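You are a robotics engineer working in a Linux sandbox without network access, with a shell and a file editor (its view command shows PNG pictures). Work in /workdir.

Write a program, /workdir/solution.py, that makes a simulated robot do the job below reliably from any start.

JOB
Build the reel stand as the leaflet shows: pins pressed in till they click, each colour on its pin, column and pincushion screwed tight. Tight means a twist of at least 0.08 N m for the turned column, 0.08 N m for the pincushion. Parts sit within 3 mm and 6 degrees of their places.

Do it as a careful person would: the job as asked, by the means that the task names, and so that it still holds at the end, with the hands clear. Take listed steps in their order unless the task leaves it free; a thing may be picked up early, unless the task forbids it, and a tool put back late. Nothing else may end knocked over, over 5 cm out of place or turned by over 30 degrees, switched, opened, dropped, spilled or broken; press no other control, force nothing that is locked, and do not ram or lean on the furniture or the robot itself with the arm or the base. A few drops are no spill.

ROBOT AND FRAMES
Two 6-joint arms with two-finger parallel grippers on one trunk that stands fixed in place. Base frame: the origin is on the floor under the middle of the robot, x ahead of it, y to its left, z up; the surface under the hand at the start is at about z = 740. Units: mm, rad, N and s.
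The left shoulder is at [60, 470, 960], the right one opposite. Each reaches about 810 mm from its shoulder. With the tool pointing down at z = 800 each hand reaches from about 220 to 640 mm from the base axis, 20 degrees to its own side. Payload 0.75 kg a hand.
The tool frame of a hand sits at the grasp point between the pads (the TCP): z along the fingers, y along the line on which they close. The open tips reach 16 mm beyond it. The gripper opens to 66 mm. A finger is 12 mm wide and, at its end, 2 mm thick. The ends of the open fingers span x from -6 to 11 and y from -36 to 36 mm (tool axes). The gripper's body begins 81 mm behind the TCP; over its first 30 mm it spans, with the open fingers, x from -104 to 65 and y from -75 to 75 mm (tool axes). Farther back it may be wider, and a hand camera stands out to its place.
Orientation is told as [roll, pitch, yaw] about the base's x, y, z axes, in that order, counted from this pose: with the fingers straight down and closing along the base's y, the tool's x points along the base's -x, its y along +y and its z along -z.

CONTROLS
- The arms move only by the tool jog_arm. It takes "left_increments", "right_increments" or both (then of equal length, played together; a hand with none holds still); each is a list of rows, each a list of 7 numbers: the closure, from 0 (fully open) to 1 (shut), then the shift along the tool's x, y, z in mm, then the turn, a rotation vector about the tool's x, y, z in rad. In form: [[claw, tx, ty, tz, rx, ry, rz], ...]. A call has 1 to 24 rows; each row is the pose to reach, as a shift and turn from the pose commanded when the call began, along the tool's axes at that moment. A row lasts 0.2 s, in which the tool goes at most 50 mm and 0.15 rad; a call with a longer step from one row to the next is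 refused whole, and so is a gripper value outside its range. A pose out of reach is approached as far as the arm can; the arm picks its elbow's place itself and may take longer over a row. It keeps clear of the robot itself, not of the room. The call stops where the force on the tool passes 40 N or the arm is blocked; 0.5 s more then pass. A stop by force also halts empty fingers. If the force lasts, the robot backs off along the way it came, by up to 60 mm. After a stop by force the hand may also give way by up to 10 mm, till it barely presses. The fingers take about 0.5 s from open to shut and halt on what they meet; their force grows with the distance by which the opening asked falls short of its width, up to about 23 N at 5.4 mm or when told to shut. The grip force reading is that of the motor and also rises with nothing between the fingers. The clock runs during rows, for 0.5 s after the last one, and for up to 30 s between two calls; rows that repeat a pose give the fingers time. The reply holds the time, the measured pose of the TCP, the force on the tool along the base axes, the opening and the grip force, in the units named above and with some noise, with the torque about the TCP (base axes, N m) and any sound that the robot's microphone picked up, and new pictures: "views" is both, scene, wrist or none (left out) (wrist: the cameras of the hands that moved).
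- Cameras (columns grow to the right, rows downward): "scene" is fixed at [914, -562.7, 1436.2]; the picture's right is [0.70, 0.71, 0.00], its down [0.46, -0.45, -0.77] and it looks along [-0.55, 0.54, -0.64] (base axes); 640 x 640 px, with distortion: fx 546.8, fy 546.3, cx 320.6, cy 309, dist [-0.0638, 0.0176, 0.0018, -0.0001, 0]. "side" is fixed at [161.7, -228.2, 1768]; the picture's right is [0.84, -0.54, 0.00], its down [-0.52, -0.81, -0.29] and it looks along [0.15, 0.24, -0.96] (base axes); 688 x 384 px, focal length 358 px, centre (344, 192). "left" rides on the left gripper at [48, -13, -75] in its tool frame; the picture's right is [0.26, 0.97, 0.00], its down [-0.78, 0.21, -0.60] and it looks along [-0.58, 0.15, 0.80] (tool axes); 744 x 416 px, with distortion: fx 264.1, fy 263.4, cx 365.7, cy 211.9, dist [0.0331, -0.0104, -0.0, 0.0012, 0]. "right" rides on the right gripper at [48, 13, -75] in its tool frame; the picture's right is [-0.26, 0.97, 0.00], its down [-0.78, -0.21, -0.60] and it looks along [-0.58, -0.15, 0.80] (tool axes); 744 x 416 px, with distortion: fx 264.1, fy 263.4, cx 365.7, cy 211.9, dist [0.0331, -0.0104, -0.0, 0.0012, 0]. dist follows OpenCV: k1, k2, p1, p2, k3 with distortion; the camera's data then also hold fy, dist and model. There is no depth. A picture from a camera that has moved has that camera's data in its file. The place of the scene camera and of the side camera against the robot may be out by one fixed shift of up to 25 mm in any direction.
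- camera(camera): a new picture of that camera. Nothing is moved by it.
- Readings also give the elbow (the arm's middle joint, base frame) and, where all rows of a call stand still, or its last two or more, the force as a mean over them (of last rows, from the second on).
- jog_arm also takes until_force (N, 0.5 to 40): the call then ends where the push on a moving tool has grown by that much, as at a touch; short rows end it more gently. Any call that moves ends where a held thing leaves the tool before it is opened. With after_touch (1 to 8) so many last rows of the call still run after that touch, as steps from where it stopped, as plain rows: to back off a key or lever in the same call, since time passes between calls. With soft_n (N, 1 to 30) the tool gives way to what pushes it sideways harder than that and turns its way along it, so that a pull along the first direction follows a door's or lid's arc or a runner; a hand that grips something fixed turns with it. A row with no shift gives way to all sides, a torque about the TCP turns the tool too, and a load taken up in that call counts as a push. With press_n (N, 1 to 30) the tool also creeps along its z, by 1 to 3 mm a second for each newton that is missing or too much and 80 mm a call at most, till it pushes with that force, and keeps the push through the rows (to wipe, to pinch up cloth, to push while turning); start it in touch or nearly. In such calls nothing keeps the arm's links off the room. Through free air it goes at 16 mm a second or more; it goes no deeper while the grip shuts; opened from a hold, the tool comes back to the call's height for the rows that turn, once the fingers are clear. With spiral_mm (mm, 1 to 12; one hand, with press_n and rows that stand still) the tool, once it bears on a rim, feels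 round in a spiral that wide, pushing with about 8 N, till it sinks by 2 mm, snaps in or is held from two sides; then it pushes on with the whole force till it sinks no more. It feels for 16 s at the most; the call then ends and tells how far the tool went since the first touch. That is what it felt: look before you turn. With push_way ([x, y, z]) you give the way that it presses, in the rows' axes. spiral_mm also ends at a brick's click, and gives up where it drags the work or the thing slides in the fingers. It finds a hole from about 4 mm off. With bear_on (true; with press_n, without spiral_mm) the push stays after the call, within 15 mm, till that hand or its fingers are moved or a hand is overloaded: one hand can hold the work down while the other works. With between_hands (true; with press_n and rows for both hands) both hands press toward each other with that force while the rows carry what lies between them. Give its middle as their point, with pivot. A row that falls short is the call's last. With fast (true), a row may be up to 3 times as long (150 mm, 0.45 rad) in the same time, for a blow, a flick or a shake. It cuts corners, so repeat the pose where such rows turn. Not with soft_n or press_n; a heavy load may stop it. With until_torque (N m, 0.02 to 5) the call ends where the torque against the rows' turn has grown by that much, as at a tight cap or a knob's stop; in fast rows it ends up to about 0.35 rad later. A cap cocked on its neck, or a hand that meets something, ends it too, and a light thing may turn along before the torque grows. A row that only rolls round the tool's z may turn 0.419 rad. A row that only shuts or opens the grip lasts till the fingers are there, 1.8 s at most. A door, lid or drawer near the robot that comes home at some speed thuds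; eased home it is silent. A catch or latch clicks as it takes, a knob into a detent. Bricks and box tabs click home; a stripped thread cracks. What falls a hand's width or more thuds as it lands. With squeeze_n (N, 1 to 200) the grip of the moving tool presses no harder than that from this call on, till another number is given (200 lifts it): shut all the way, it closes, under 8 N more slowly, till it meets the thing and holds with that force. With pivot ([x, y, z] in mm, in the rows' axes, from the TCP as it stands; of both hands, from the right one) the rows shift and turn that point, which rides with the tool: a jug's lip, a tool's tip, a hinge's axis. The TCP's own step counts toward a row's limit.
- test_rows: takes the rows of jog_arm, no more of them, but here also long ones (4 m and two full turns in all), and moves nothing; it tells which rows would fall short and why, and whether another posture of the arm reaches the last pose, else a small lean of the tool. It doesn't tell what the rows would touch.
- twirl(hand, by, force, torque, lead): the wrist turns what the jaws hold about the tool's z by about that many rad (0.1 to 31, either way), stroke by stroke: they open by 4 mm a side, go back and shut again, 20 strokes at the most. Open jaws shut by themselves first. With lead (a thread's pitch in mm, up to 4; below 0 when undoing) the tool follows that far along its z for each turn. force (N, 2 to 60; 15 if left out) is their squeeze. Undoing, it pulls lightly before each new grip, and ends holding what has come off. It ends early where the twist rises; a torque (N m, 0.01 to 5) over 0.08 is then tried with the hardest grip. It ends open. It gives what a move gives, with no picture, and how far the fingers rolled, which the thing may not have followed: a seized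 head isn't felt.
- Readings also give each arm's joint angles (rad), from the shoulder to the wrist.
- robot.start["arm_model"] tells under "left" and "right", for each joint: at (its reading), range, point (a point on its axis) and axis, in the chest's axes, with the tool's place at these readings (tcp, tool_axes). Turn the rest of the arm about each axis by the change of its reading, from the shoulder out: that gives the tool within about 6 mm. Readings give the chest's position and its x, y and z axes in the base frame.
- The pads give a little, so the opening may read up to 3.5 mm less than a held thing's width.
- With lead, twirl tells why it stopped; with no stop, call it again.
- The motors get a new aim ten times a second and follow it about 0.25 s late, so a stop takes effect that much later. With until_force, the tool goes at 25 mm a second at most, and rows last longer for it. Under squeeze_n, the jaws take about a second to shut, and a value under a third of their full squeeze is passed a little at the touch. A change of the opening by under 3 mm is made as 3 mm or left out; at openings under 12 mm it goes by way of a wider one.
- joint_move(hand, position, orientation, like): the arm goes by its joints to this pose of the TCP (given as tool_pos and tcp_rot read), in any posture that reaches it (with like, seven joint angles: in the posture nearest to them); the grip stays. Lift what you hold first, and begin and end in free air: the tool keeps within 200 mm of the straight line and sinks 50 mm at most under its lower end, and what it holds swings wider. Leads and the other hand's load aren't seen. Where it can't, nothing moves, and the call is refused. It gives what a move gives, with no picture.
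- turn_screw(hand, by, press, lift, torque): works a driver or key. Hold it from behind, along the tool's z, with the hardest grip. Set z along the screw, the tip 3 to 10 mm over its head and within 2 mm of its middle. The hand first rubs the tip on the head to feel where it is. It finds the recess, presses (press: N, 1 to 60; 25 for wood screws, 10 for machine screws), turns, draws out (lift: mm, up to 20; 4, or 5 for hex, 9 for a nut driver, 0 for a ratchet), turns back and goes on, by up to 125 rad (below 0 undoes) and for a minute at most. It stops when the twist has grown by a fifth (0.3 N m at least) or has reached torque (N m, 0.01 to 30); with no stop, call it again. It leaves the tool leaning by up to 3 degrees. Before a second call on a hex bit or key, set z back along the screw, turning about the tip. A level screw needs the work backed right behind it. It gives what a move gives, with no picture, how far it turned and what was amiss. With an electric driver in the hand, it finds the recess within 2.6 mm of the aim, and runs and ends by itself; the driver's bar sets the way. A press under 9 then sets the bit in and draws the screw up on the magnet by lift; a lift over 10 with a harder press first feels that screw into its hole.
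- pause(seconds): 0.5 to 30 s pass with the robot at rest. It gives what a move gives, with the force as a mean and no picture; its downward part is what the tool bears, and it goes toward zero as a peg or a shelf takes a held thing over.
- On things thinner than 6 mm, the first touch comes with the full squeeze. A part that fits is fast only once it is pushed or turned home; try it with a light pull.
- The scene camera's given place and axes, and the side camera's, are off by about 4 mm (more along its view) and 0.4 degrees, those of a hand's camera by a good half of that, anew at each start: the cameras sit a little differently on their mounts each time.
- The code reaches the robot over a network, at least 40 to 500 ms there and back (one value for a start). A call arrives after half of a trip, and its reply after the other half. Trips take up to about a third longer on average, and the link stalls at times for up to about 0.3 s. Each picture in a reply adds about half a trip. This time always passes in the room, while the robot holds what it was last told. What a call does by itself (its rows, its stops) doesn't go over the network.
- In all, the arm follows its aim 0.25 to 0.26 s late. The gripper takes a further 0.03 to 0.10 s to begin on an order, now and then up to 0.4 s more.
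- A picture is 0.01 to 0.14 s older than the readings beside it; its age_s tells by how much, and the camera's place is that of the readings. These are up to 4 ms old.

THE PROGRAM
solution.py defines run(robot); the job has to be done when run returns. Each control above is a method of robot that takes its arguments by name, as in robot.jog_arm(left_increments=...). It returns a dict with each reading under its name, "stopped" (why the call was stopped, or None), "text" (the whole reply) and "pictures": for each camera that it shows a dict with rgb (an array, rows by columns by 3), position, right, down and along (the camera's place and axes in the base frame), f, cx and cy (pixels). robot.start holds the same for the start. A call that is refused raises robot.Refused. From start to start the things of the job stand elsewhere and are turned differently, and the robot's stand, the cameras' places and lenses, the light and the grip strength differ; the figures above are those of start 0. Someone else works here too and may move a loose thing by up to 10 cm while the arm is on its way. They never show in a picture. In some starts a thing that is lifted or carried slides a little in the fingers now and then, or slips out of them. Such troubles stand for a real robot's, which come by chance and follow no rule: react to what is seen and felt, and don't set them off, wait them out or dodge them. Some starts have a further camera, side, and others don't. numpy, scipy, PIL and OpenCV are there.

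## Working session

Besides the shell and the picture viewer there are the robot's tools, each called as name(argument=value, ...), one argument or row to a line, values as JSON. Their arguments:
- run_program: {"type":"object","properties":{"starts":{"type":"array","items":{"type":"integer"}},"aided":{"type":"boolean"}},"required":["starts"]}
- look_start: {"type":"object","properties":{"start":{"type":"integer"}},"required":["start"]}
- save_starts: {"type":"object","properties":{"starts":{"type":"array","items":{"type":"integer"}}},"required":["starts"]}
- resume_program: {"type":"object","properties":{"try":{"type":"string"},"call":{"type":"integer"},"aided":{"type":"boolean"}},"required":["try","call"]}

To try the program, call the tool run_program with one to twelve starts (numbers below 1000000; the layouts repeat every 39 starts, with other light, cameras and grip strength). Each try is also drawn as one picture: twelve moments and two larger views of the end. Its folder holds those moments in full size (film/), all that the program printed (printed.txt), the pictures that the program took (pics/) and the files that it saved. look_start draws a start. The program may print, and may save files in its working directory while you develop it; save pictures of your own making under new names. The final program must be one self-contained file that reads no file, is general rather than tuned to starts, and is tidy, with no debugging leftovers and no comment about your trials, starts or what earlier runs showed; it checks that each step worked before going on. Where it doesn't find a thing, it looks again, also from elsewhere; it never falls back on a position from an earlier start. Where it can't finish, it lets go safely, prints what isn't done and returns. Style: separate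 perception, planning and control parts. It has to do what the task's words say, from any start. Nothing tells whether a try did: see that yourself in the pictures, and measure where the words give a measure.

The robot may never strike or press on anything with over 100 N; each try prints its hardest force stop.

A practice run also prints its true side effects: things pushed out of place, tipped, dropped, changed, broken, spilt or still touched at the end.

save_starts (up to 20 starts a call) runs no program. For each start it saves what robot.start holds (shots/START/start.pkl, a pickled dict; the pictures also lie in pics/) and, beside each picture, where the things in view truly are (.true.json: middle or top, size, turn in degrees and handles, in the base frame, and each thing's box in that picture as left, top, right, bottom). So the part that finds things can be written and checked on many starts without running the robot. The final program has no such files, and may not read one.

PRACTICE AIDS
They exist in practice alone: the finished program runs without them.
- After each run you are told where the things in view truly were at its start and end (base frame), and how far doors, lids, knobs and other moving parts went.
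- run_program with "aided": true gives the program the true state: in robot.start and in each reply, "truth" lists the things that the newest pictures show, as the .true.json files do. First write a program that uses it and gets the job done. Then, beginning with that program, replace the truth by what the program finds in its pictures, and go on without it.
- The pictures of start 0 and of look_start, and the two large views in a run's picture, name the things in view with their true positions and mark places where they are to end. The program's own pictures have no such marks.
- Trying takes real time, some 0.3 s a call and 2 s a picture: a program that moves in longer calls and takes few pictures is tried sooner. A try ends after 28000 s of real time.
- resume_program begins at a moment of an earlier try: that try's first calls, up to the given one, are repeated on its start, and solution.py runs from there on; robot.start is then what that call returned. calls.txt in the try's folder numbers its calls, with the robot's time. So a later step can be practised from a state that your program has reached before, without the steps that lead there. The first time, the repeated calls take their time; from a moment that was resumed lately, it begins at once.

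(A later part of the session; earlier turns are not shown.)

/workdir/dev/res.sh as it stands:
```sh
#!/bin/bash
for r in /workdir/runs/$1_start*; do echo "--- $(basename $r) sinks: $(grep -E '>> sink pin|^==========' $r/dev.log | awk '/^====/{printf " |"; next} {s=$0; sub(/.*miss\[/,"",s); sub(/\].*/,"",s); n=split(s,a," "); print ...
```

```bash
cd /workdir; cat dev/drop2.py; cat dev/hook.py | head -120; ls runs | tail -15; cat dev/mock.py | head -60; cat dev/replay.py
```

```text
TIME_CAP = 520
CASES = {370 + k: [('pin', w)] for k, w in enumerate((.15, .25, .35, .45, .55, .65, .2, .3, .75, .5, .6, .4))}
DROP, LAST = [None], []
def let_slip(arm):
    part = arm.load; say(f'DROP {part.name} at {(arm.tool @ arm.in_hand)[:3, 3].round()}')
    claw = 1 - min(arm.opening + 7, 66) / 66
    arm.send([arm.aim] * 6, [claw] * 3 + [1.] * 3); DROP[0] = None
    raise Trouble('it slipped out')
_pick = Handler.pick
def pick(b, part, hop):
    _pick(b, part, hop)
    if DROP[0] == 0: let_slip(hop.arm)
Handler.pick = pick
_travel = Arm.travel
def travel(arm, corners, look=False):
    if not (DROP[0] and arm.load): return _travel(arm, corners, look)
    pts = [arm.q, *corners]; dense = np.vstack([np.linspace(p, q, 12) for p, q in zip(pts, pts[1:])])
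    s = np.r_[0, np.cumsum([norm(arm.calibration.tool(a)[:3, 3] - arm.calibration.tool(c)[:3, 3]) for a, c in zip(dense, dense[1:])])]
    k = np.searchsorted(s, DROP[0] * s[-1]); s1 = s[k] + 50
    aims = [arm.aim_for(np.array([np.interp(x, s, j) for j in dense.T])) for x in np.linspace(0, min(s1, s[-1]), int(s1 / 25) + 1)[1:]]
    say(f'DROP {arm.load.name} at {(arm.calibration.tool(dense[k]) @ arm.in_hand)[:3, 3].round()}'); DROP[0] = None; LAST[:] = [arm.load]
    arm.send(aims + aims[-1:] * 3, [1.] * (len(aims) - 1) + [1 - min(arm.opening + 7, 66) / 66] * 2 + [1.] * 2); arm.wanted = arm.q
    raise Trouble('it slipped out')
Arm.travel = travel
traced(Handler, 'examine', lambda b, r, pin: f'{pin.middle} {versus(pin)} axis {pin.T[:3, 2]} views {len(b.pictures)} odds {np.array([taper_odds(p, pin) for p in b.pictures])}')
def tell(b, name):
    PROXY.camera(camera='scene')
    for t in PROXY.things:
        if name.split()[-1] in t['name'].split(): say('TRUTH', t['name'], (t['centre'] - PROXY.origin).round(), 'tilt', t['tilt'], 'yaw', round(t['yaw']))
def experiment(robot):
    b = Builder(robot); steps = b.steps(); worked = True
    for name in list(steps)[:2]: b.attempt(name, steps[name], False)
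    for kind, when in CASES[START()]:
        DROP[0] = when; part = next((p for p in b.scene.parts if p.name == kind), None)
        def spare():
            b.locate(part)
            if DROP[0] is not None: return b.bring(part, b.goals[part])
            spots = free_spots(part, b.scene.board, b.obstacles(part), False)
            spot = min(spots, key=lambda p: norm(p.T[:3, 3] - (-100, np.sign(part.T[1, 3]) * 200, 0)))
            b.withdraw(b.bring(part, spot).arm, part)
        step = steps['pin for the blue reel'] if kind == 'pin' else partial(b.set_in, part, Place(b.scene.base, shift(z=COLUMN_SEAT), STUD_TOP - COLUMN_SEAT, 1.2, screwed=True)) if kind == 'column' else spare
        for k in range(6):
            worked = b.attempt(kind, step, not worked)
            tell(b, kind)
            if worked: break
        say('RESULT', kind, when, worked, k); builtins.print('RESULT', kind, when, worked, k)


# ---- development hook
import pickle, os, sys, time, traceback, copy, builtins
np.set_printoptions(precision=2, suppress=True, linewidth=200)
_LOG = open('dev.log', 'w')
def say(*a):
    builtins.print(*a, file=_LOG, flush=True)
def print(*a):
    say('PRINT', *a); builtins.print(*a)
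    if sys.exc_info()[0]: say(traceback.format_exc())
class Proxy:
    def __init__(s, robot, n=0):
        s.r, s.start, s.Refused, s.n, s.things, s.origin = robot, robot.start, robot.Refused, n, [], None
        s.out = open('calls.pkl', 'wb'); s.note(robot.start); s.first = list(s.things)
    def note(s, r):
        if 'time' in r: s.last = r
        if r.get('truth'):
            t = r['truth']; s.things = t['things'] if isinstance(t, dict) else t
            s.watch()
            for t in s.things:
                if 'board' in t['name']: s.origin = np.array([t['centre'][0] + 45, t['centre'][1], 746])
    def watch(s):
        pass
    def __getattr__(s, name):
        def call(**k):
            if s.last['time'] > globals().get('TIME_CAP', 3000) or os.path.exists('/workdir/STOP'): raise KeyboardInterrupt('cap')
            r = getattr(s.r, name)(**k); s.n += 1; s.note(r)
            pickle.dump((s.n, name, k, {a: b for a, b in r.items() if a != 'pictures'}), s.out); s.out.flush()
            if r.get('stopped') or r.get('heard'): say(f'#{s.n} {name} !!!', r.get('stopped'), r.get('heard'))
            return r
        return call
    def __reduce__(s): return (type(None), ())
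PROXY = None
def START(): return int(os.getcwd().split('start')[-1].split('_')[0])
def true_name(part): return 'reel pin' if part.name.startswith('pin ') else ('large reel' if part.radius > 15 else 'small reel') if 'reel' in part.name else part.name
def true_of(part, things=None):
    ts = [t for t in things or PROXY.things if true_name(part) in t['name']]
    if not ts or PROXY.origin is None: return None
    t = min(ts, key=lambda t: norm(t['centre'] - PROXY.origin - (part.middle if part.T is not None else 0)))
    return t['centre'] - PROXY.origin, t['tilt'], t['yaw']
def versus(part):
    t = true_of(part)
    if t is None or part.T is None: return ''
    return f'err{(part.middle - t[0]).round(1)} tilt {np.degrees(np.arccos(np.clip(part.T[2, 2], -1, 1))):.0f}/{t[1]} yaw {np.degrees(np.arctan2(part.T[1, 0], part.T[0, 0])):.0f}/{t[2]:.0f}'
def overlay(picture, bodies):
    im = cv2.resize(np.clip(picture.rgb * 1.25, 0, 255).astype(np.uint8)[..., ::-1], None, fx=2, fy=2, interpolation=cv2.INTER_CUBIC)
    for u, v in Edges(picture, bodies).uv: cv2.circle(im, (int((2 * u + .5) * 16), int((2 * v + .5) * 16)), 14, (0, 255, 0), -1, cv2.LINE_AA, 4)
    return im
def snap(scene): return {b.name: (b.T, b.cov) for b in [scene.base, scene.easel] + scene.parts}
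_see = Scene.see
def see(self, arm, free=None):
    os.makedirs('see', exist_ok=True); t0 = time.process_time(); tag = f'see/{PROXY.n:04d}'
    while os.path.exists(tag + '.pkl'): tag += 'b'
    pickle.dump(dict(poses=snap(self), cal=arm.calibration.__dict__, q=arm.q, opening=arm.opening, name=arm.name, load=arm.load and arm.load.name, claw=arm.claw,
                     in_hand=arm.in_hand, free={p.name: c for p, c in (free or {}).items()}, fitted={p.name: h.name for p, h in self.holders.items()},
                     shot={a: b for a, b in arm.reply['pictures'][arm.name].items() if a != 'rgb'}), open(tag + '.pkl', 'wb'))
    tool, before = arm.tool, {p: p.T for p in free or {}}
    picture, r = _see(self, arm, free)
    o = f'#{PROXY.n} see {arm.name[0]} q{r.quality:.2f} n{sum(r.counts.values()):.0f} tool{twist_between(tool, arm.tool)[:3].round(1)} base{self.base.T[:2, 3].round(1)}'
    for p in free or {}:
        d = twist_between(before[p], p.T)
        o += f' | {p.name} q{r.qualities[p]:.2f} n{r.counts[p]:.0f} d{d[:3].round(1)} {np.degrees(d[3:]).round(1)} z{p.T[2, 3]:.1f} {versus(p)}'
    if arm.load: o += f' | held {versus(arm.load)}'
    if self.tier in self.holders: o += f' | tier{np.degrees(self.tier_turn):.1f} {versus(self.tier)[-7:]}'
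    say(o)
    return picture, r
Scene.see = see
_refit = refit
def refit(picture, bodies, part, guesses, margin):
    before = part.T; r = _refit(picture, bodies, part, guesses, margin)
    if r:
        d = twist_between(before, part.T); say(f'REFIT {sys._getframe(1).f_code.co_name} {part.name} d{d[:3].round(1)} {np.degrees(d[3:]).round(1)} {versus(part)}')
    return r
def others(): return ' '.join(f"{t['name'][-6:]}:{t['yaw']:.0f}" for t in PROXY.things if t['name'][-4:] in ('tier', 'foot', 'lumn', 'hion'))
_follow = Arm.follow
_MOVES = open('moves.pkl', 'wb')
def follow(self, path, look=False, **k):
    q0, trim = self.q, self.trim.copy()
    _follow(self, path, look, **k)
    who = sys._getframe(1)
    while who.f_code.co_name in ('glide', 'lower'): who = who.f_back
    who = who.f_code.co_name
    pickle.dump(dict(n=PROXY.n, name=self.name, q0=q0, path=np.array(path), aim=self.aim, q=self.q, trim=trim, kind=who, load=self.load and self.load.name), _MOVES); _MOVES.flush()
    more = f' twist{self.twist:.2f} {others()}' if who in ('stroke',) else ''
    say(f'#{PROXY.n} t{self.reply["time"]:.0f} {who} {self.name[0]} err{(self.tool - self.calibration.tool(path[-1]))[:3, 3].round(1)} F{np.round(self.reply[self.name + "_contact_force"]).astype(int)} open{self.opening}' + more)
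Arm.follow = follow
def traced(cls, name, tell):
    old = getattr(cls, name)
    def new(self, *a, **k):
        t0 = time.process_time(); r = old(self, *a, **k); say(f'>> {name}', tell(self, r, *a), f'{time.process_time() - t0:.1f}s'); return r
    setattr(cls, name, new)
traced(Handler, 'sink', lambda b, r, arm, place: f'{arm.load.name} miss{r} entry {place.entry:.1f}')
traced(Handler, 'line_up', lambda b, r, hold, place, off: f'miss{b.miss(hold.arm, place)} offset{off[:2]}')
traced(Handler, 'coax', lambda b, r, hold, place, miss: f'from {miss} to {r}')
traced(Handler, 'plan', lambda b, r, part, goal: f'{part.name} cost {r.cost:.1f} ' + (f'{r.arm.name} pitch {np.degrees(np.arcsin(-r.pick[2, 0])):.0f} to {r.place.T[:3, 3]}' if r.arm else ''))
traced(Handler, 'plan_put', lambda b, r, arm, place: f'cost {r.cost:.1f} pitch {np.degrees(np.arcsin(-r.tool[2, 0])):.0f} arc {np.degrees(r.arc):.0f}')
traced(Handler, 'find', lambda b, r, part: f'{part.name} {part.T is not None and part.middle} {versus(part)}')
_search, _settle = search, settle
def search(part, *a, **k):
    r = _search(part, *a, **k); say('search', part.name, f'{r[0]:.2f}'); return r
_search_pin = globals().get('search_pin')
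def search_pin(part, *a, **k):
    r = _search_pin(part, *a, **k); say('search', part.name, f'{r[0]:.2f}'); return r
def settle(part, *a, **k):
    r = _settle(part, *a, **k)
    if sys._getframe(1).f_code.co_name == 'reach_for': say('settle', part.name, f'{r[0]:.2f}')
    return r
_support = support
def support(picture, part, others):
    r = _support(picture, part, others)
    if sys._getframe(1).f_code.co_name in ('sight', '<listcomp>', 'inspect'): say('support', part.name, r and round(r, 2))
    return r
_track_pin = track_pin
def track_pin(picture, pin, touched):
    before = pin.T; _track_pin(picture, pin, touched); d = twist_between(before, pin.T)
    say(f'track_pin touched {touched} d{d[:3].round(1)} {np.degrees(norm(d[3:])):.1f} {versus(pin)}')
_rub = Arm.rub
def rub(arm, *forces):
    before = (arm.tool @ arm.in_hand)[:3, 3]; _rub(arm, *forces)
045_start391
045_start392
045_start393
046_start370
046_start371
046_start372
046_start373
046_start374
046_start375
046_start376
046_start377
046_start378
046_start379
046_start380
046_start381
"""Offline mock robot: python dev/mock.py LAYOUT [events]; events like slip:pin1 move:column pop skip:a:b"""
import os,sys
os.environ['OMP_NUM_THREADS']=os.environ['OPENBLAS_NUM_THREADS']='1'
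import glob,json,pickle
S=int(sys.argv[1]); EV=sys.argv[2:]
os.makedirs(f'/tmp/mock/m_start{S}',exist_ok=True); os.chdir(f'/tmp/mock/m_start{S}'); os.system('rm -rf *')
for _f in sorted(glob.glob('/workdir/src/[a-z]_*.py'))+['/workdir/dev/hook.py']: exec(compile(open(_f).read(),_f,'exec'))
TIME_CAP=1e9
class Robot:
    class Refused(Exception): pass
    def __init__(s):
        st=pickle.load(open(f'/workdir/shots/{S%39}/start.pkl','rb')); th={}
        for f in glob.glob(f'/workdir/shots/{S%39}/pics/*.true.json'):
            for t in json.load(open(f))['things']: th[(t['name'],tuple(t['centre']))]=t
        th=list(th.values()); b=[t for t in th if 'board' in t['name']][0]; s.b=b['centre']; s.O=np.array([b['centre'][0]+45,b['centre'][1],746.])
        s.sc=Scene(); s.sc.easel.T=shift(220,0,0); s.st=st; s.t=0; s.heard=None; s.latched=set(); s.thread={}; s.twist=0; s.ev=list(EV)
        for p in s.sc.parts:
            t=[t for t in th if true_name(p) in t['name']][0]; th.remove(t); c=t['centre']-s.O
            R=rot(UP*np.radians(t['yaw']+90))@(rot((0,np.pi/2,0)) if t['tilt']>45 else EYE)
            p.T=pose(R,c-R@UP*p.height/2)
            if t['tilt']<45: p.T[2,3]=0 if p.T[2,3]>-3 else -6
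        s.A={}
        for h,side in (('left',-1),('right',1)):
            sh=pose(np.transpose(st['chest axes']),st['chest position'])@shift(*st['arm_model'][h]['point'][1])
            q=np.delete(st[h+'_joint angles'],2)*(side,1,1,side,1,side)
            s.A[h]=dict(sh=shift(*-s.O)@sh,q=q,aim=q,way=np.zeros(6),side=side,open=66.,load=None,pressed=0)
        s.start={**st,**s.reply(['left','right','scene'])}
    def tool(s,a): return a['sh']@forward(a['q'])[0]
    def shot(s,name):
        d={k:v for k,v in s.st['pictures'][name].items() if k not in('dist','fy')}; bodies=s.sc.known()
        if name!='scene':
            a=s.A[name]; T=shift(*s.O)@s.tool(a)@camera_mount(a['side']); bodies.append(make_fingers(a['open']+(1.2 if a['load'] else 0),s.tool(a)))
            d.update(right=T[:3,0],down=T[:3,1],along=T[:3,2],position=T[:3,3])
        P=Picture(d); P.T=shift(*-s.O)@P.T; uv=P.grid(1).astype(float)
        c=P.render(bodies,uv[::2,::2]+.5)[2].astype(np.float32); c=cv2.resize(c,tuple(P.size),interpolation=cv2.INTER_LINEAR)
        m=np.abs(cv2.Laplacian(c,-1)).max(2)>6; c[m]=P.render(bodies,uv[m])[2]
        d['rgb']=np.clip(cv2.GaussianBlur(c,(0,0),.8),0,255).astype(np.uint8); return d
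    def reply(s,views=(),stopped=None):
        r=dict(text='',time=s.t,stopped=stopped,heard=s.heard,pictures={v:s.shot(v) for v in views}); s.heard=None
        for h,a in s.A.items():
            T=shift(*s.O)@s.tool(a); sd=a['side']
            r.update({h+'_tool_pos':T[:3,3],h+'_tcp_rot':Rotation.from_matrix(T[:3,:3]@DOWN).as_euler('xyz'),h+'_opening':round(a['open'],1),h+'_contact_force':np.zeros(3),
                      h+'_ft_torque':[0,0,s.twist],h+'_joint angles':np.insert(a['q']*(sd,1,1,sd,1,sd),2,0)})
        r['truth']=[dict(name=true_name(p),centre=p.middle+s.O,tilt=round(np.degrees(np.arccos(np.clip(p.T[2,2],-1,1)))),yaw=np.degrees(np.arctan2(p.T[1,0],p.T[0,0]))-90) for p in s.sc.parts]+[dict(name='board',centre=s.b,yaw=-90,tilt=0)]
        return r
    def seats(s,p):
        if p.slim: return [(np.array(at,float),0,12) for at in HOLDERS]+[(socket_at(c),PIN_SEAT+(0 if p in s.latched else 1.5),24.7) for c in LARGE_REELS.values()]
        sc=s.sc
        if p is sc.column: return [(np.zeros(2),COLUMN_SEAT+s.thread.get(p,4),27.8)]
        if p is sc.tier: return [(np.zeros(2),TIER_SEAT,139.2)]
        if p is sc.cushion: return [(np.zeros(2),TIER_SEAT+HUB_TOP+s.thread.get(p,4),139.2)]
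        if p.radius>15: return [(socket_at(c),24.7,73.1) for c in LARGE_REELS.values()]
        return [(carry(sc.tier.T,[*peg_at(c),0])[:2],sc.tier.T[2,3]+4.7,sc.tier.T[2,3]+(17.1 if p.shiny else 25.3)) for c in LARGE_REELS.values()]
    def support(s,p):
        sk=carry(p.T,p.skin); low=sk[:,2].min(); foot=(p.T if p.T[2,2]>0 else p.flipped(p.T))[:3,3]
        for at,seat,top in s.seats(p):
            d=norm(foot[:2]-at)
            if abs(p.T[2,2])>.9 and d<7: return (foot[2],seat,at) if d<1.3 or getattr(p,'inside',0) else (foot[2],top,None)
        return low,float(floor_at(p.middle)),None
    def drop(s,p):
exec(open('/workdir/dev/common.py').read())
class Mock(Arm):
    def __init__(s): pass
CALLS={}
def calls_of(run):
    if run not in CALLS: CALLS[run]={c[0]:c[3] for c in stream(f'/workdir/runs/{run}/calls.pkl')}
    return CALLS[run]
PICS={}
def load_see(run,n,tag=''):
    calls=calls_of(run); run=f'/workdir/runs/{run}'
    d=pickle.load(open(f'{run}/see/{n:04d}{tag}.pkl','rb')); sc=Scene()
    by={x.name:x for x in [sc.base,sc.easel]+sc.parts}
    for k,(T,cov) in d['poses'].items(): by[k].T,by[k].cov=T,cov
    sc.holders={by[k]:by[h[0] if isinstance(h,tuple) else h] for k,h in d.get('fitted',{}).items()}; sc.by=by
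    a=Mock(); a.calibration=Calibration.__new__(Calibration); a.calibration.__dict__=d['cal']
    a.q,a.opening,a.name,a.in_hand,a.load=d['q'],d['opening'],d['name'],d['in_hand'],by.get(d['load'])
    a.claw=d.get('claw',1 if a.load else .5)
    if n in calls: a.q=readq(calls[n],a.name); a.truth=calls[n].get('truth')
    if run not in PICS: PICS[run]=[(f,json.load(open(f))['position']) for f in sorted(glob.glob(f'{run}/pics/*.json')) if not f.endswith('true.json')]
    fs=[f for f,p in PICS[run] if f.endswith(a.name+'.json') and np.allclose(p,d['shot']['position'],atol=.06)]
    f=fs[0].replace('.json','.png')
    a.reply=dict(pictures={a.name:dict(d['shot'],rgb=cv2.imread(f)[...,::-1].copy())})
    return sc,a,{by[k]:c for k,c in d['free'].items()}
def sees(run): return sorted({int(os.path.basename(f)[:4]) for f in glob.glob(f'/workdir/runs/{run}/see/*.pkl')})
def overlay(picture,bodies,z=2,box=None,gain=1.3,dots=True,**k):
    im=cv2.resize(np.clip(picture.rgb*gain,0,255).astype(np.uint8)[...,::-1],None,fx=z,fy=z,interpolation=cv2.INTER_CUBIC)
    if dots:
        for u,v in Edges(picture,bodies,**k).uv: cv2.circle(im,(int((z*u+(z-1)/2)*16),int((z*v+(z-1)/2)*16)),14,(0,255,0),-1,cv2.LINE_AA,4)
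    return im if box is None else im[max(box[1],0)*z:box[3]*z,max(box[0],0)*z:box[2]*z]
def rendered(picture,bodies,z,box,gain=1.3):
    uv=picture.grid(1/z,box[:2],box[2:]); return np.clip(picture.render(bodies,uv)[2][...,::-1]*gain,0,255).astype(np.uint8)
```

```bash
cd /workdir; sed -n 1,200p src/b_models.py
```

```text
# ======================================================================================= MODELS

COLOURS = dict(
    mat=(100, 120, 150), table=(139, 121, 101), room=(130, 130, 135), oak=(119, 88, 70),
    walnut=(84, 63, 54), beech=(135, 116, 92), brass=(145, 120, 54), dark=(29, 16, 10),
    velvet=(90, 46, 65), red=(133, 47, 59), yellow=(162, 142, 66), green=(81, 130, 94),
    blue=(72, 110, 184), pink=(172, 95, 135), purple=(110, 85, 160), orange=(156, 99, 61),
    paper=(200, 207, 230), finger=(24, 24, 26), polished=(100, 80, 34),
    shade=(52, 50, 50), mirror=(-1, -1, -1))


class Lathe:
    """A turned solid. The profile lists (radius, height, colour up to the next point)."""

    def __init__(self, profile, at=(0, 0)):
        self.profile = np.array([point[:2] for point in profile], float)
        self.colours = np.array([COLOURS[point[2]] for point in profile[:-1]], float)
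        self.at = np.array([*at, 0.])
        middle = (self.profile[:, 1].min() + self.profile[:, 1].max()) / 2
        self.centre = self.at + UP * middle
        self.radius = norm(self.profile - [0, middle]).max()
        self.steps = np.diff(self.profile, axis=0)
        self.normals = unit(self.steps[:, ::-1] * [1, -1])
        soft = ((self.normals[1:] * self.normals[:-1]).sum(1) > .8)[:, None]
        blend = unit(self.normals[1:] + self.normals[:-1])
        self.shading = np.array([np.vstack([self.normals[0], np.where(soft, blend, self.normals[1:])]),
                                 np.vstack([np.where(soft, blend, self.normals[:-1]), self.normals[-1]])])

    def cast(self, eye, rays):
        """Distance, normal and colour where each ray first meets the solid."""
        eye = eye - self.at
        (r, z), (dr, dz) = self.profile[:-1].T, self.steps.T
        flat = np.abs(dz) < 1e-6
        slope = dr / np.where(flat, 1, dz)
        r_eye, rise = r + slope * (eye[2] - z), rays[:, 2:]
        a = (rays[:, :2] ** 2).sum(1)[:, None] - (slope * rise) ** 2
        b = (rays[:, :2] @ eye[:2])[:, None] - r_eye * slope * rise
        c = eye[:2] @ eye[:2] - r_eye ** 2
        with np.errstate(invalid='ignore', divide='ignore'):
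            far = np.where(flat, (z - eye[2]) / rise, (-b - np.sign(dz) * np.sqrt(b * b - a * c)) / a)
            r_hit = np.hypot(eye[0] + far * rays[:, :1], eye[1] + far * rays[:, 1:2])
            share = np.where(flat, (r_hit - r) / dr, (eye[2] + far * rise - z) / dz)
            far = np.where((share >= 0) & (share <= 1) & (far > 0), far, np.inf)
        first, far = far.argmin(1), far.min(1)
        share = np.clip(np.nan_to_num(share[np.arange(len(far)), first]), 0, 1)[:, None]
        normal = unit((1 - share) * self.shading[0, first] + share * self.shading[1, first])
        outward = unit(eye[:2] + np.minimum(far, 1e6)[:, None] * rays[:, :2])
        return far, np.c_[outward * normal[:, :1], normal[:, 1]], self.colours[first]

    def edges(self, eye, pitch):
        """Points and tangents along the rims and the outline, about pitch radians apart."""
        pitch *= max(norm(eye - self.centre), 40)
        eye = eye - self.at
        points, tangents = [], []
        for r, z in self.profile[self.profile[:, 0] > 0]:
            n = int(np.clip(2 * np.pi * r / pitch, 10, 90))
            a = (np.arange(n) + .5) * 2 * np.pi / n
            points.append(np.c_[r * np.cos(a), r * np.sin(a), np.full(n, z)])
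            tangents.append(np.c_[-np.sin(a), np.cos(a), np.zeros(n)])
        for (r, z), (dr, dz), (nr, nz) in zip(self.profile, self.steps, self.normals):
            n = int(np.hypot(dr, dz) / pitch + .5)
            grazing = (r - (eye[2] - z) * nz / max(nr, .1)) / (norm(eye[:2]) + 1e-9)
            if nr > .1 and n and abs(grazing) < 1:
                share = (np.arange(n) + .5) / n
                for a in np.arctan2(eye[1], eye[0]) + np.arccos(grazing) * np.array([1, -1]):
                    points.append(np.c_[np.outer(r + share * dr, [np.cos(a), np.sin(a)]), z + share * dz])
                    tangents.append(np.tile([dr * np.cos(a), dr * np.sin(a), dz], (n, 1)))
        return np.vstack(points) + self.at, unit(np.vstack(tangents))

    def skin(self):
        """Points all over the surface."""
        rings = []
        for start, step in zip(self.profile, self.steps):
            for r, z in start + np.outer(np.arange(0, 1, 1 / np.ceil(norm(step) / 7)), step):
                a = np.linspace(0, 2 * np.pi, int(r) + 3, endpoint=False)
                rings.append(np.c_[r * np.cos(a), r * np.sin(a), np.full(len(a), z)])
        return np.vstack(rings) + self.at


class Hull:
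    """A convex solid, given by its corners. A vague one shows no edges to rely on."""

    def __init__(self, corners, colour='dark', vague=False):
        self.corners, self.colour, self.vague = np.array(corners, float), COLOURS[colour], vague
        hull = ConvexHull(self.corners)
        self.planes = np.unique(hull.equations.round(6), axis=0)
        self.centre = (self.corners.min(0) + self.corners.max(0)) / 2
        self.radius = norm(self.corners - self.centre).max()
        self.tops = self.corners[hull.simplices[hull.equations[:, 2] > .3]]
        self.lines = [self.corners[np.delete(face, k)] for i, face in enumerate(hull.simplices)
                      for k, j in enumerate(hull.neighbors[i])
                      if j > i and hull.equations[i, :3] @ hull.equations[j, :3] < .999]

    def cast(self, eye, rays):
        rate = rays @ self.planes[:, :3].T
        with np.errstate(invalid='ignore', divide='ignore'):
            crossing = -(self.planes[:, :3] @ eye + self.planes[:, 3]) / rate
        enter, leave = np.where(rate < 0, crossing, -np.inf), np.where(rate >= 0, crossing, np.inf).min(1)
        far = np.where((enter.max(1) > 0) & (enter.max(1) < leave), enter.max(1), np.inf)
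        return far, self.planes[enter.argmax(1), :3], np.tile(np.array(self.colour, float), (len(rays), 1))

    def edges(self, eye, pitch):
        points, tangents = [np.zeros((0, 3))], [np.zeros((0, 3))]
        for a, b in [] if self.vague else self.lines:
            way = unit(b - a)
            foot = (eye - a) @ way
            off = max(norm(eye - a - foot * way), 40)
            first, last = np.arctan(-foot / off), np.arctan((norm(b - a) - foot) / off)
            n = int((last - first) / pitch + .5)
            along = foot + off * np.tan(first + (last - first) * (np.arange(n) + .5) / max(n, 1))
            points.append(a + along[:, None] * way)
            tangents.append(np.tile(way, (n, 1)))
        return np.vstack(points), np.vstack(tangents)

    def skin(self):
        """Points all over the faces that look upward, as far as they stand above the mat."""
        points = [np.zeros((0, 3))]
        for a, b, c in self.tops:
            for p, q in np.linspace((a, b), (c, c), int(max(norm(c - a), norm(c - b)) / 9) + 2):
                points.append(np.linspace(p, q, int(norm(q - p) / 9) + 2))
        points = np.vstack(points)
        return points[points[:, 2] > 1]

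    def distance(self, points):
        """No more than each point's distance from the solid; below zero inside."""
        return (points @ self.planes[:, :3].T + self.planes[:, 3]).max(-1)


def box(xs, ys, zs, colour='dark', vague=False):
    return Hull(list(itertools.product(xs, ys, zs)), colour, vague)


class Body:
    """A rigid thing: its solids, its pose T (None while not known) and that pose's covariance."""

    def __init__(self, name, solids, T=None):
        self.name, self.solids, self.T, self.cov = name, solids, T, None
        self.skin = np.vstack([solid.skin() for solid in solids])


class Part(Body):
    """A round part. Its origin is the middle of its underside and z is its axis.

    The pads take it at grip_height, where it is grip_width across. A two-way part may go either
    end up; a keyed one has to end at one turn about its axis. While it is missing, hint is the pose
    at which it was last seen or suspected.
    """

    def __init__(self, name, solids, grip_height, grip_width, two_way=False, keyed=False):
        super().__init__(name, solids)
        self.radius, self.height = solids[0].profile.max(0)
        self.grip_height, self.grip_width, self.two_way, self.keyed = grip_height, grip_width, two_way, keyed
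        self.slim, self.can_lie = self.radius < 5, self.height > 2 * self.radius
        self.shiny, self.hint = (solids[0].colours < 0).any(), None
        radii, heights = (solids[0].profile[:-1] + solids[0].steps / 2).T
        self.bulk = UP * np.average(heights, weights=radii ** 2 * solids[0].steps[:, 1])

    @property
    def middle(self):
        return carry(self.T, self.bulk if self.can_lie else UP * self.height / 2)

    def flipped(self, T):
        return T @ pose(np.diag([-1., 1., -1.]), UP * self.height)


TABLE_TOP = 740.                        # in the robot's base frame
MAT_X, MAT_Y, MAT_THICKNESS = (-204.5, 114.7), (-379.8, 379.8), 6.
BASE_TOP, BOSS_TOP, STUD_TOP, HOLDER_TOP = 15., 24.7, 27.8, 12.
SHOULDER_OF_COLUMN, TIER_TOP, PEG_CIRCLE, HUB_TOP = 76.1, 4.7, 36.8, 37.6
BRASS_PEG_TOP, WOODEN_PEG_TOP = 25.3, 17.1
PIN_SEAT, COLUMN_SEAT, TIER_SEAT = 16.1, 16.2, 92.3      # heights of their undersides once they are home
THREAD_PITCH, THREAD_LENGTH = 1., 4.
HOLDERS = [(50, 150 + 55 * k) for k in range(4)]
EASEL_HALF_WIDTH = 212

# The leaflet's plan, as signs of x and y from the middle of the stand.
LARGE_REELS = dict(red=(-1, 1), yellow=(-1, -1), green=(1, 1), blue=(1, -1))
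SMALL_REELS = dict(pink=(-1, 1), purple=(-1, -1), orange=(1, -1))
THIMBLE_CORNER = (1, 1)


def socket_at(corner):
    return np.array(corner) * 45.


def peg_at(corner):
    return np.array(corner) * PEG_CIRCLE / np.sqrt(2)


def floor_at(points, border=0.):
    """Height of the stand's base, the mat or the table under the points."""
    x, y = points[..., 0], points[..., 1]
    on_mat = (x > MAT_X[0] - border) & (x < MAT_X[1] + border) & (np.abs(y) < MAT_Y[1] + border)
    on_base = np.maximum(np.abs(x), np.abs(y)) < 70 + border
    return np.where(on_base, BASE_TOP, np.where(on_mat, 0., -MAT_THICKNESS))


def make_board():
    solids = [box(MAT_X, MAT_Y, (-MAT_THICKNESS, 0), 'mat'),
              box((-250, 520), (-900, 900), (-40, -MAT_THICKNESS), 'table', vague=True)]
```

```bash
cd /workdir; for s in 370 371 373 376 378 380; do echo "== $s"; grep -E "DROP|examine|>> plan |^PRINT|>> find pin|TRUTH" runs/046_start$s/dev.log | awk '/DROP/{f=1} f' | grep -v -E "TRUTH.*tilt (0|1|2|0\.0|1\.0) " | cut -c1-170 | head -16; done; sed -n 200,337p src/b_models.py
```

```text
== 370
DROP pin 4 at [ 57. 116.  52.]
PRINT pin: it slipped out
TRUTH reel pin [57. 87. 13.] tilt 69 yaw -125
>> find pin 4 [60.11 85.43  3.  ] err[  3.1  -1.6 -10. ] tilt 90/69 yaw 101/-125 1.1s
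>> plan pin 4 cost 15.6 right pitch 13 to [-100.  -228.5    3. ] 3.1s
>> examine [56.91 87.52 11.56] err[-0.1  0.5 -1.4] tilt 111/69 yaw 5/-125 axis [-0.05  0.93 -0.35] views 3 odds [0.2  0.22 0.25] 1.7s
>> plan pin 4 cost 16.0 left pitch 29 to [-79.85 129.85   3.  ] 4.2s
PRINT pin: the pin 4 cannot be put there as it is held
TRUTH reel pin [58. 86. 56.] tilt 69 yaw -124
>> find pin 4 [64.   81.42  3.  ] err[  2.   -3.6 -10. ] tilt 90/68 yaw 90/-124 1.2s
>> plan pin 4 cost inf  0.7s
>> examine [62.03 83.89 12.52] err[ 0.  -1.1 -0.5] tilt 110/68 yaw 3/-124 axis [-0.03  0.94 -0.34] views 3 odds [0.17 0.5  0.29] 1.7s
>> plan pin 4 cost inf  0.7s
PRINT pin: no grip brings the pin 4 to its place
TRUTH reel pin [62. 85. 13.] tilt 68 yaw -124
>> find pin 4 [68.15 85.44  3.  ] err[  6.2   0.4 -10. ] tilt 90/68 yaw 105/-124 1.2s
== 371
DROP pin 4 at [66. 83. 58.]
PRINT pin: it slipped out
TRUTH reel pin [63. 66. 19.] tilt 90 yaw -174
>> find pin 4 [62.11 65.43 18.  ] err[-0.9 -0.6 -1. ] tilt 90/90 yaw 101/-174 1.1s
>> plan pin 4 cost inf  0.6s
>> examine [63.25 65.7  18.49] err[ 0.2 -0.3 -0.5] tilt 89/90 yaw 6/-174 axis [-0.1   0.99  0.02] views 3 odds [ 0.18  0.02 -0.  ] 1.2s
>> plan pin 4 cost 15.7 left pitch 25 to [-71.5 150.    3. ] 3.7s
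PRINT pin: the fingers missed the pin 4
TRUTH reel pin [140.  87.  -3.] tilt 90 yaw 5
>> find pin 4 [140.04  85.42  -3.  ] err[ 0.  -1.6  0. ] tilt 90/90 yaw 94/5 1.2s
>> plan pin 4 cost 14.9 right pitch -0 to [-120.15  170.15    3.  ] 2.9s
>> examine [139.3   87.45  -2.83] err[-0.7  0.4  0.2] tilt 90/90 yaw -175/5 axis [ 0.09 -1.   -0.01] views 2 odds [0.23 0.13] 1.3s
>> plan pin 4 cost 13.9 right pitch 9 to [-120.15  170.15    3.  ] 3.3s
PRINT pin: the fingers missed the pin 4
TRUTH reel pin [148.  88.  -3.] tilt 90 yaw 5
>> find pin 4 [148.04  87.42  -3.  ] err[ 0.  -0.6  0. ] tilt 90/90 yaw 94/5 1.1s
== 373
DROP pin 2 at [63. 53. 62.]
PRINT pin: it slipped out
TRUTH reel pin [86. 14.  3.] tilt 90 yaw -21
>> find pin 2 [85.78 13.46  3.  ] err[-0.2 -0.5  0. ] tilt 90/90 yaw 68/-21 1.2s
>> plan pin 2 cost inf  0.6s
>> examine [85.63 12.99  8.12] err[-0.4 -1.   5.1] tilt 79/90 yaw -18/-21 axis [0.38 0.9  0.19] views 3 odds [ 0.22  0.24 -0.02] 1.3s
>> plan pin 2 cost inf  0.6s
PRINT pin: no grip brings the pin 2 to its place
TRUTH reel pin [86. 14.  3.] tilt 90 yaw -21
>> find pin 2 [85.78 13.46  3.  ] err[-0.2 -0.5  0. ] tilt 90/90 yaw 68/-21 1.2s
>> plan pin 2 cost inf  0.6s
>> examine [85.34 13.27  7.02] err[-0.7 -0.7  4. ] tilt 81/90 yaw -19/-21 axis [0.37 0.92 0.15] views 3 odds [ 0.08  0.12 -0.1 ] 1.3s
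>> plan pin 2 cost inf  0.6s
PRINT pin: no grip brings the pin 2 to its place
TRUTH reel pin [86. 14.  3.] tilt 90 yaw -21
>> find pin 2 [85.78 13.46  3.  ] err[-0.2 -0.5  0. ] tilt 90/90 yaw 68/-21 1.2s
== 376
DROP pin 4 at [ 43. 169.  83.]
PRINT pin: it slipped out
TRUTH reel pin [-121.  129.    3.] tilt 90 yaw 4
>> find pin 4 [ 44.   208.    27.92] err[ -6.  -52.   -0.1] tilt 0/0 yaw 0/-90 1.1s
>> plan pin 4 cost 5.8 left pitch 30 to [-44.88  44.71  16.07] 0.7s
>> examine [ 44.95 203.84  29.19] err[-5.1 53.8  1.2] tilt 14/0 yaw -0/-90 axis [-0.24 -0.05  0.97] views 3 odds [-0.   -0.12  0.  ] 1.4s
>> plan pin 4 cost 6.9 left pitch 25 to [-44.97  44.57  16.08] 0.7s
PRINT pin: the pin 4 is not where it was
TRUTH reel pin [-121.  129.    3.] tilt 90 yaw 4
>> find pin 4 [-118.    134.     27.92] err[-168.   -16.    -0.1] tilt 0/0 yaw 0/-90 1.1s
>> plan pin 4 cost 9.5 left pitch 20 to [ 50. 205.   0.] 0.8s
>> examine [-118.48  125.21   16.25] err[ 2.5 -3.8 13.2] tilt 120/90 yaw 179/4 axis [-0.02 -0.87 -0.5 ] views 3 odds [ 0.23 -0.36  0.33] 1.1s
>> plan pin 4 cost 8.8 right pitch 30 to [-100.  -271.5    3. ] 1.7s
PRINT pin: the fingers missed the pin 4
TRUTH reel pin [-121.  129.    3.] tilt 90 yaw 4
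>> find pin 4 [-121.96  129.42    3.  ] err[-1.   0.4  0. ] tilt 90/90 yaw 94/4 1.0s
== 378
DROP pin 4 at [ 57. -25.  67.]
PRINT pin: it slipped out
TRUTH reel pin [ 46. -42.  29.] tilt 90 yaw 147
>> find pin 4 [ 49.68 -44.48  18.  ] err[  3.7  -2.5 -11. ] tilt 90/90 yaw 56/147 1.2s
>> plan pin 4 cost inf  0.7s
>> examine [ 45.61 -41.5   29.16] err[-0.4  0.5  0.2] tilt 89/90 yaw 147/147 axis [-0.54 -0.84  0.01] views 3 odds [ 0.02  0.64 -0.12] 1.5s
>> plan pin 4 cost inf  0.7s
PRINT pin: no grip brings the pin 4 to its place
TRUTH reel pin [ 46. -42.  29.] tilt 90 yaw 147
>> find pin 4 [ 49.68 -46.48  18.  ] err[  3.7  -4.5 -11. ] tilt 90/90 yaw 56/147 1.2s
>> plan pin 4 cost inf  0.6s
>> examine [ 45.62 -41.48  29.28] err[-0.4  0.5  0.3] tilt 89/90 yaw 147/147 axis [-0.54 -0.84  0.01] views 3 odds [ 0.1   0.71 -0.01] 1.6s
>> plan pin 4 cost inf  0.7s
PRINT pin: no grip brings the pin 4 to its place
TRUTH reel pin [ 46. -42.  29.] tilt 90 yaw 147
>> find pin 4 [ 49.68 -48.48  18.  ] err[  3.7  -6.5 -11. ] tilt 90/90 yaw 56/147 1.2s
== 380
DROP pin 3 at [-7. 80. 73.]
PRINT pin: it slipped out
TRUTH reel pin [-37. 124.   3.] tilt 90 yaw 82
>> find pin 3 False  1.2s
>> find pin 3 [-35.42 121.92   3.  ] err[ 1.6 -2.1  0. ] tilt 90/90 yaw 172/82 1.4s
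>> plan pin 3 cost inf  0.8s
>> examine [-36.16 123.44   3.02] err[ 0.8 -0.6  0. ] tilt 90/90 yaw 84/82 axis [-0.99  0.14 -0.01] views 3 odds [ 0.22 -0.11  0.21] 1.5s
>> plan pin 3 cost inf  0.8s
PRINT pin: no grip brings the pin 3 to its place
TRUTH reel pin [-37. 124.   3.] tilt 90 yaw 82
>> find pin 3 [-166.    224.     27.92] err[-129.   100.    24.9] tilt 0/90 yaw 0/82 1.2s
>> plan pin 3 cost inf  0.6s
>> examine [-155.56  220.37   26.67] err[-118.6   96.4   23.7] tilt 35/90 yaw -6/82 axis [-0.46 -0.36  0.81] views 3 odds [ 0.04  0.14 -0.01] 1.1s
>> plan pin 3 cost inf  0.4s
PRINT pin: no grip brings the pin 3 to its place
TRUTH reel pin [-37. 124.   3.] tilt 90 yaw 82
              box((-250, 520), (-900, 900), (-40, -MAT_THICKNESS), 'table', vague=True)]
    for a, b in LARGE_REELS.values():
        solids += [box((a * 71.1, a * 77.7), (b * 56.8, b * 77.7), (0, 5.8), 'beech'),
                   box((a * 56.8, a * 71.1), (b * 71.1, b * 77.7), (0, 5.8), 'beech')]
    holder = [(9.9, 0, 'beech'), (9.9, HOLDER_TOP, 'beech'), (3.4, HOLDER_TOP, 'dark'), (3.4, .1, 'dark'), (0, .1)]
    return Body('board', solids + [Lathe(holder, at) for at in HOLDERS], pose())


def make_base():
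    slab = [(a * r, b * r, z) for a, b in LARGE_REELS.values()
            for r, z in ((69.9, 0), (69.9, BASE_TOP - 1), (69.1, BASE_TOP))]
    stud = [(2.7, BASE_TOP, 'brass'), (2.7, STUD_TOP - .8, 'brass'), (1.9, STUD_TOP, 'brass'), (0, STUD_TOP)]
    boss = [(12.4, BASE_TOP, 'walnut'), (12.4, BOSS_TOP - .4, 'walnut'), (12, BOSS_TOP, 'walnut'),
            (3.33, BOSS_TOP, 'dark'), (3.33, 16, 'dark'), (0, 16)]
    plate = box((-64, -52), (-22.3, 22.3), (BASE_TOP - 1, BASE_TOP + .05), 'brass')
    bosses = [Lathe(boss, socket_at(corner)) for corner in LARGE_REELS.values()]
    return Body('base', [Hull(slab, 'oak'), plate, Lathe(stud)] + bosses, pose())


def make_easel():
    section = (0, -MAT_THICKNESS), (152, 258), (190, -MAT_THICKNESS)
    corners = [(x, y, z) for y in (-EASEL_HALF_WIDTH, EASEL_HALF_WIDTH) for x, z in section]
    return Body('easel', [Hull(corners, 'paper', vague=True)])


def make_pin(name):
    profile = [(0, 0), (2.3, 0), (3, .7), (3, 53.9), (1.5, 57), (0, 57)]
    return Part(name, [Lathe([(*point, 'polished') for point in profile])], 25, 6)


def make_reel(colour):
    r, h, thread, label_out, label_in, bore, grip = ((16.8, 41.9, 15.7, 14.9, 4.9, 3.4, 31) if colour in LARGE_REELS
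                                                     else (11.3, 27.9, 10.2, 9.5, 4.4, 3, 19))
    profile = [(bore, 0, 'beech'), (label_in, 0, colour), (label_out, 0, 'beech'), (r, 0, 'beech'),
               (r, 3.3, 'beech'), (thread, 3.3, colour), (thread, h - 3.3, 'beech'), (r, h - 3.3, 'beech'),
               (r, h, 'beech'), (label_out, h, colour), (label_in, h, 'beech'), (bore, h, 'dark'), (bore, 0)]
    return Part(colour + ' reel', [Lathe(profile)], grip, 2 * r, two_way=True)


def make_column():
    wood = [(0, 0), (13.9, 0), (13.9, 3), (10.8, 9.5), (10.7, 14.4), (8.5, 19.7), (12.25, 30.2), (12.25, 58), (8.9, 66),
            (12.8, 71.2), (12.8, SHOULDER_OF_COLUMN)]
    rod = [(2.85, SHOULDER_OF_COLUMN, 'brass'), (2.85, 122, 'brass'), (1.85, 123, 'brass'), (0, 123)]
    return Part('column', [Lathe([(*point, 'walnut') for point in wood] + rod)], 52, 24.5)


def make_tier():
    disc = [(0, 0, 'oak'), (51.9, 0, 'oak'), (51.9, TIER_TOP, 'oak'), (10.9, TIER_TOP, 'oak'),
            (10.9, HUB_TOP, 'oak'), (3.45, HUB_TOP, 'dark'), (3.45, 1, 'dark'), (0, 1)]
    brass = [(2.3, TIER_TOP, 'brass'), (2.3, BRASS_PEG_TOP - 1, 'brass'), (1.3, BRASS_PEG_TOP, 'brass'),
             (0, BRASS_PEG_TOP)]
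    wooden = [(5.8, TIER_TOP, 'beech'), (5.8, WOODEN_PEG_TOP - .7, 'beech'), (5.1, WOODEN_PEG_TOP, 'beech'),
              (0, WOODEN_PEG_TOP)]
    pegs = [Lathe(brass, peg_at(corner)) for corner in SMALL_REELS.values()] + [Lathe(wooden, peg_at(THIMBLE_CORNER))]
    return Part('upper tier', [Lathe(disc)] + pegs, 26, 22.2, keyed=True)


def make_thimble():
    profile = [(0, 3, 'shade'), (7.3, 3, 'shade'), (7.3, 0, 'mirror'), (9, 0, 'mirror'), (9, 2.1, 'mirror'),
               (8.2, 2.4, 'mirror'), (6.4, 20.2, 'mirror'), (3.6, 21.5, 'mirror'), (0, 22)]
    return Part('thimble', [Lathe(profile)], 14, 15)


def make_cushion():
    profile = [(0, 0, 'walnut'), (10.5, 0, 'walnut'), (10.5, 12, 'walnut'), (23.7, 12, 'walnut'),
               (23.7, 22.4, 'walnut'), (20.9, 22.4, 'velvet'), (22.1, 27, 'velvet'), (20.3, 30.9, 'velvet'),
               (18, 34.9, 'velvet'), (12.5, 37.4, 'velvet'), (0, 40)]
    return Part('pincushion', [Lathe(profile)], 19.5, 47.4)


# The hand, in the tool frame. A finger's y counts from half the opening.
FULL_OPENING = 66.
PAD = np.array([4., 0., 10.])
DOWN = np.diag([-1., 1., -1.])
FINGER_TIP = [(-1.3, 0, 15.8), (10.5, 0, 16.2), (-1.3, 2.3, 15.5), (8.7, 2.4, 15.5),
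              (-24.3, 6.4, -48.4), (-24.3, 27, -46), (21, 27, -46), (22, 6.4, -48)]
FINGER_KNUCKLE = [(16.3 + 11 * np.cos(a), y, -49.5 + 11 * np.sin(a))
                  for a in np.arange(12) * np.pi / 6 for y in (7, 27)]
FINGER_ROOT = list(itertools.product((-26, 18.3), (7, 28), (-81, -47.5)))
FINGER_LINES = np.array([[(9.48, 4.22, 11.29), (15.26, 16.59, -17.33)],
                         [(-2.66, .37, 11.95), (-23.19, 6.04, -45.2)],
                         [(7.33, .1, 16.22), (.95, -.04, 15.95)]])
FINGER = Hull(FINGER_TIP), Hull(FINGER_ROOT + list(itertools.product((28,), (7, 28), (-58, -40))))
PALM = (box((-104, 65), (-75, 75), (-111, -81)), box((30, 65), (-35, 35), (-81, -68)),
        Hull(list(itertools.product((-110, 70), (-75, 75), (-111,))) +
             list(itertools.product((-40, 40), (-45, 45), (-235,)))))
PALM_OUTLINE = np.vstack([np.linspace(*line, 4) for hull in PALM for line in hull.lines])
OPEN_HAND = np.vstack([PALM_OUTLINE] + [(np.linspace(*line, 8) + (0, FULL_OPENING / 2, 0)) * (1, side, 1)
                                        for hull in FINGER for line in hull.lines for side in (1, -1)])


def make_fingers(opening, tool):
    return Body('fingers', [Hull(np.add(corners, (0, opening / 2, 0)) * (1, side, 1), 'finger', vague=True)
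                            for corners in (FINGER_TIP, FINGER_KNUCKLE, FINGER_ROOT) for side in (1, -1)], tool)


def camera_mount(side):
    """The hand camera's nominal pose in the tool frame; side is 1 on the right and -1 on the left."""
    axes = [[-.2561 * side, -.7758, -.5767], [.9667, -.2055 * side, -.1528 * side], [0, -.5966, .8026]]
    return pose(Rotation.from_matrix(axes).as_matrix(), (47.72, 12.63 * side, -75.15))


# The arm, from its shoulder: waist, shoulder, elbow, forearm roll, wrist pitch and wrist roll.
UPPER_ARM, FOREARM, HAND_LENGTH = np.array([59.55, 0, 300]), 300., 199.7
ELBOW_STRAIGHT = np.arctan2(UPPER_ARM[0], UPPER_ARM[2])
FLANGE_TO_TOOL = np.array([[0, 0, 1.], [0, 1, 0], [-1, 0, 0]])
PLATFORM_EDGE = (127., -127.)           # x and z of the front edge of what the arms stand on


def forward(q):
    """The tool's pose from the shoulder, and the joints' axes and points on them."""
    waist = rot((0, 0, q[0]))
    elbow = waist @ rot((0, q[1], 0)) @ UPPER_ARM
    forearm = waist @ rot((0, q[1] + q[2] - np.pi / 2, 0))
    wrist = elbow + FOREARM * forearm[:, 0]
    hand = forearm @ rot((q[3], 0, 0)) @ rot((0, q[4], 0))
    axes = np.array([UP, waist[:, 1], waist[:, 1], forearm[:, 0], hand[:, 1], hand[:, 0]])
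    points = np.array([np.zeros(3), np.zeros(3), elbow, wrist, wrist, wrist])
    return pose(hand @ rot((q[5], 0, 0)) @ FLANGE_TO_TOOL, wrist + HAND_LENGTH * hand[:, 0]), axes, points


def inverse(T):
    """The joints that put the tool at T (one pose or a stack); not numbers where it is out of reach."""
    wrist = T[..., :3, 3] - HAND_LENGTH * T[..., :3, 2]
    upper = norm(UPPER_ARM)
    with np.errstate(invalid='ignore'):
        bend = np.arccos((norm(wrist) ** 2 - upper ** 2 - FOREARM ** 2) / (2 * upper * FOREARM))
    waist = np.arctan2(wrist[..., 1], wrist[..., 0])
    lean = (np.arctan2(norm(wrist[..., :2]), wrist[..., 2]) -
            np.arctan2(FOREARM * np.sin(bend), upper + FOREARM * np.cos(bend)))
    c, s, cw, sw = np.sin(lean + bend), -np.cos(lean + bend), np.cos(waist), np.sin(waist)
    forearm = np.stack([np.stack([cw * c, sw * c, -s], -1), np.stack([-sw, cw, 0 * cw], -1),
                        np.stack([cw * s, sw * s, c], -1)], -2)
    M = forearm @ T[..., :3, :3] @ FLANGE_TO_TOOL.T
    return np.stack([waist, lean - ELBOW_STRAIGHT, bend + ELBOW_STRAIGHT, np.arctan2(M[..., 1, 0], -M[..., 2, 0]),
                     np.arccos(np.clip(M[..., 0, 0], -1, 1)), np.arctan2(M[..., 0, 1], M[..., 0, 2])], -1)
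```

```bash
cd /workdir; sed -n 610,665p src/c_perception.py; cat dev/common.py | head -40
```

```text
def agreement(part, pictures, others):
    """How well the pictures that show its place bear the part out there, as a mean share."""
    total, weights = 0., .3
    for picture in pictures:
        share, weight = support(picture, part, others), np.sqrt(picture.f / norm(part.middle - picture.eye))
        if share is not None:
            total, weights = total + weight * share, weights + weight
    return total / weights


def clearest(pictures, part, spot, others):
    """The picture that shows a part at this spot best, and up to two more that show it well."""
    around = spot + np.array([(a, b, c) for a in (-1, 1) for b in (-1, 1) for c in (0, 1)]) * part.radius
    clarity = {p: p.open_to(around, others).mean() ** 3 * p.f / norm(spot - p.eye) for p in pictures}
    ranked = sorted(pictures, key=clarity.get, reverse=True)
    return ranked[:1] + [picture for picture in ranked[1:3] if clarity[picture] > .3]


def search(part, pictures, others, count=3):
    """Looks for a loose part anywhere in the pictures; gives the share and the pose at the best place."""
    best = (0., None)
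    for score, spot in colour_spots(part, pictures, others, count):
        picture, *witnesses = clearest(pictures, part, spot, others)
        share, part.T, _ = settle(part, picture, others, spot, witnesses)
        if part.T is not None:
            share = (share + agreement(part, pictures, others) + 2 * score) / 4
            best = max(best, (share, part.T), key=lambda result: result[0])
        if best[0] > .36:
            break
    return best


def search_pin(pin, pictures, others):
    """Likewise for a pin, upright or lying. It shows as a thin line that is less blue than both its sides."""
    floor, heights = table_grid(), np.r_[pin.radius, np.linspace(6, pin.height - 4, 7)]
    layers = np.zeros((len(heights), *floor.shape[:2], 2), np.float32)
    for picture in pictures:
        depth, _, known = picture.render(others, picture.grid(2))
        depth = cv2.erode(np.float32(np.minimum(depth, 1e4) * (hue(known)[..., 1] > -.45)), np.ones((3, 3)))
        lines = cv2.morphologyEx(hue(cv2.blur(picture.rgb, (2, 2)))[..., 1], cv2.MORPH_BLACKHAT, np.ones((13, 13)))
        for layer, height in zip(layers, heights):
            uv, far = picture.project(floor + UP * height), norm(floor + UP * height - picture.eye)
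            weight = (picture.shows(uv) & (picture.sample(uv / 2, depth) > far - 15)) * picture.f / far
            layer += np.dstack([weight * np.clip(4 * picture.sample(uv, lines) - .2, 0, 1), weight])
    options, (x, y) = [(layers[1:].mean(0), pose())], np.mgrid[-14:15, -14:15] * 2
    for yaw in np.arange(48) * np.pi / 48:
        line = np.maximum(1 - np.abs(y * np.cos(yaw) - x * np.sin(yaw)) / 2, 0) * (np.hypot(x, y) < pin.height / 2)
        lying = spin(yaw) @ pose(rot((0, np.pi / 2, 0)), (-pin.height / 2, 0, pin.radius))
        options.append((cv2.filter2D(layers[0], -1, np.float32(line / line.sum())), lying))
    shares = [(.6 * sums[..., 0] / (sums[..., 1] + .7), T) for sums, T in options]
    share, T = max(shares, key=lambda option: option[0].max())
    return share.max(), shift(*floor.reshape(-1, 3)[share.argmax()]) @ T


def yellowness(picture):
    return np.float32(np.clip(-hue(picture.rgb)[..., 1], -1, .7))
import os
os.environ['OMP_NUM_THREADS']=os.environ['OPENBLAS_NUM_THREADS']='1'
import sys,pickle,glob,json,time
sys.path.insert(0,'/workdir')
from tools_m import montage
for _f in sorted(glob.glob('/workdir/src/[a-z]_*.py')): exec(compile(open(_f).read(),_f,'exec'))
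def angle_between(a,b): return float(np.arctan2(norm(np.cross(a,b)),a@b))
def wrap(a): return (a+np.pi)%(2*np.pi)-np.pi
np.set_printoptions(precision=1,suppress=True,linewidth=170)
def truth(s):
    th={}
    for f in glob.glob(f'/workdir/shots/{s%39}/pics/*.true.json'):
        for t in json.load(open(f))['things']: th[(t['name'],tuple(t['centre']))]=t
    return list(th.values())
def centre(s):
    b=[t for t in truth(s) if 'board' in t['name']][0]['centre'];return np.array([b[0]+45,b[1],746])
RUNS=[('006_start1',1),('006_start4',4),('006_start8',8),('006_start13',13),('007_start3',3),('007_start5',5),('007_start12',12),('007_start22',22),('007_start29',29),('007_start38',38)]
def stream(path):
    out=[]
    with open(path,'rb') as f:
        while True:
            try: out.append(pickle.load(f))
            except EOFError: return out
def readq(r,h):
    side=1 if h=='right' else -1
    return inverse(pose(Rotation.from_euler('xyz',r[h+'_tcp_rot']).as_matrix()@DOWN,np.array(r[h+'_tool_pos'])-(60,-470*side,960)))
```

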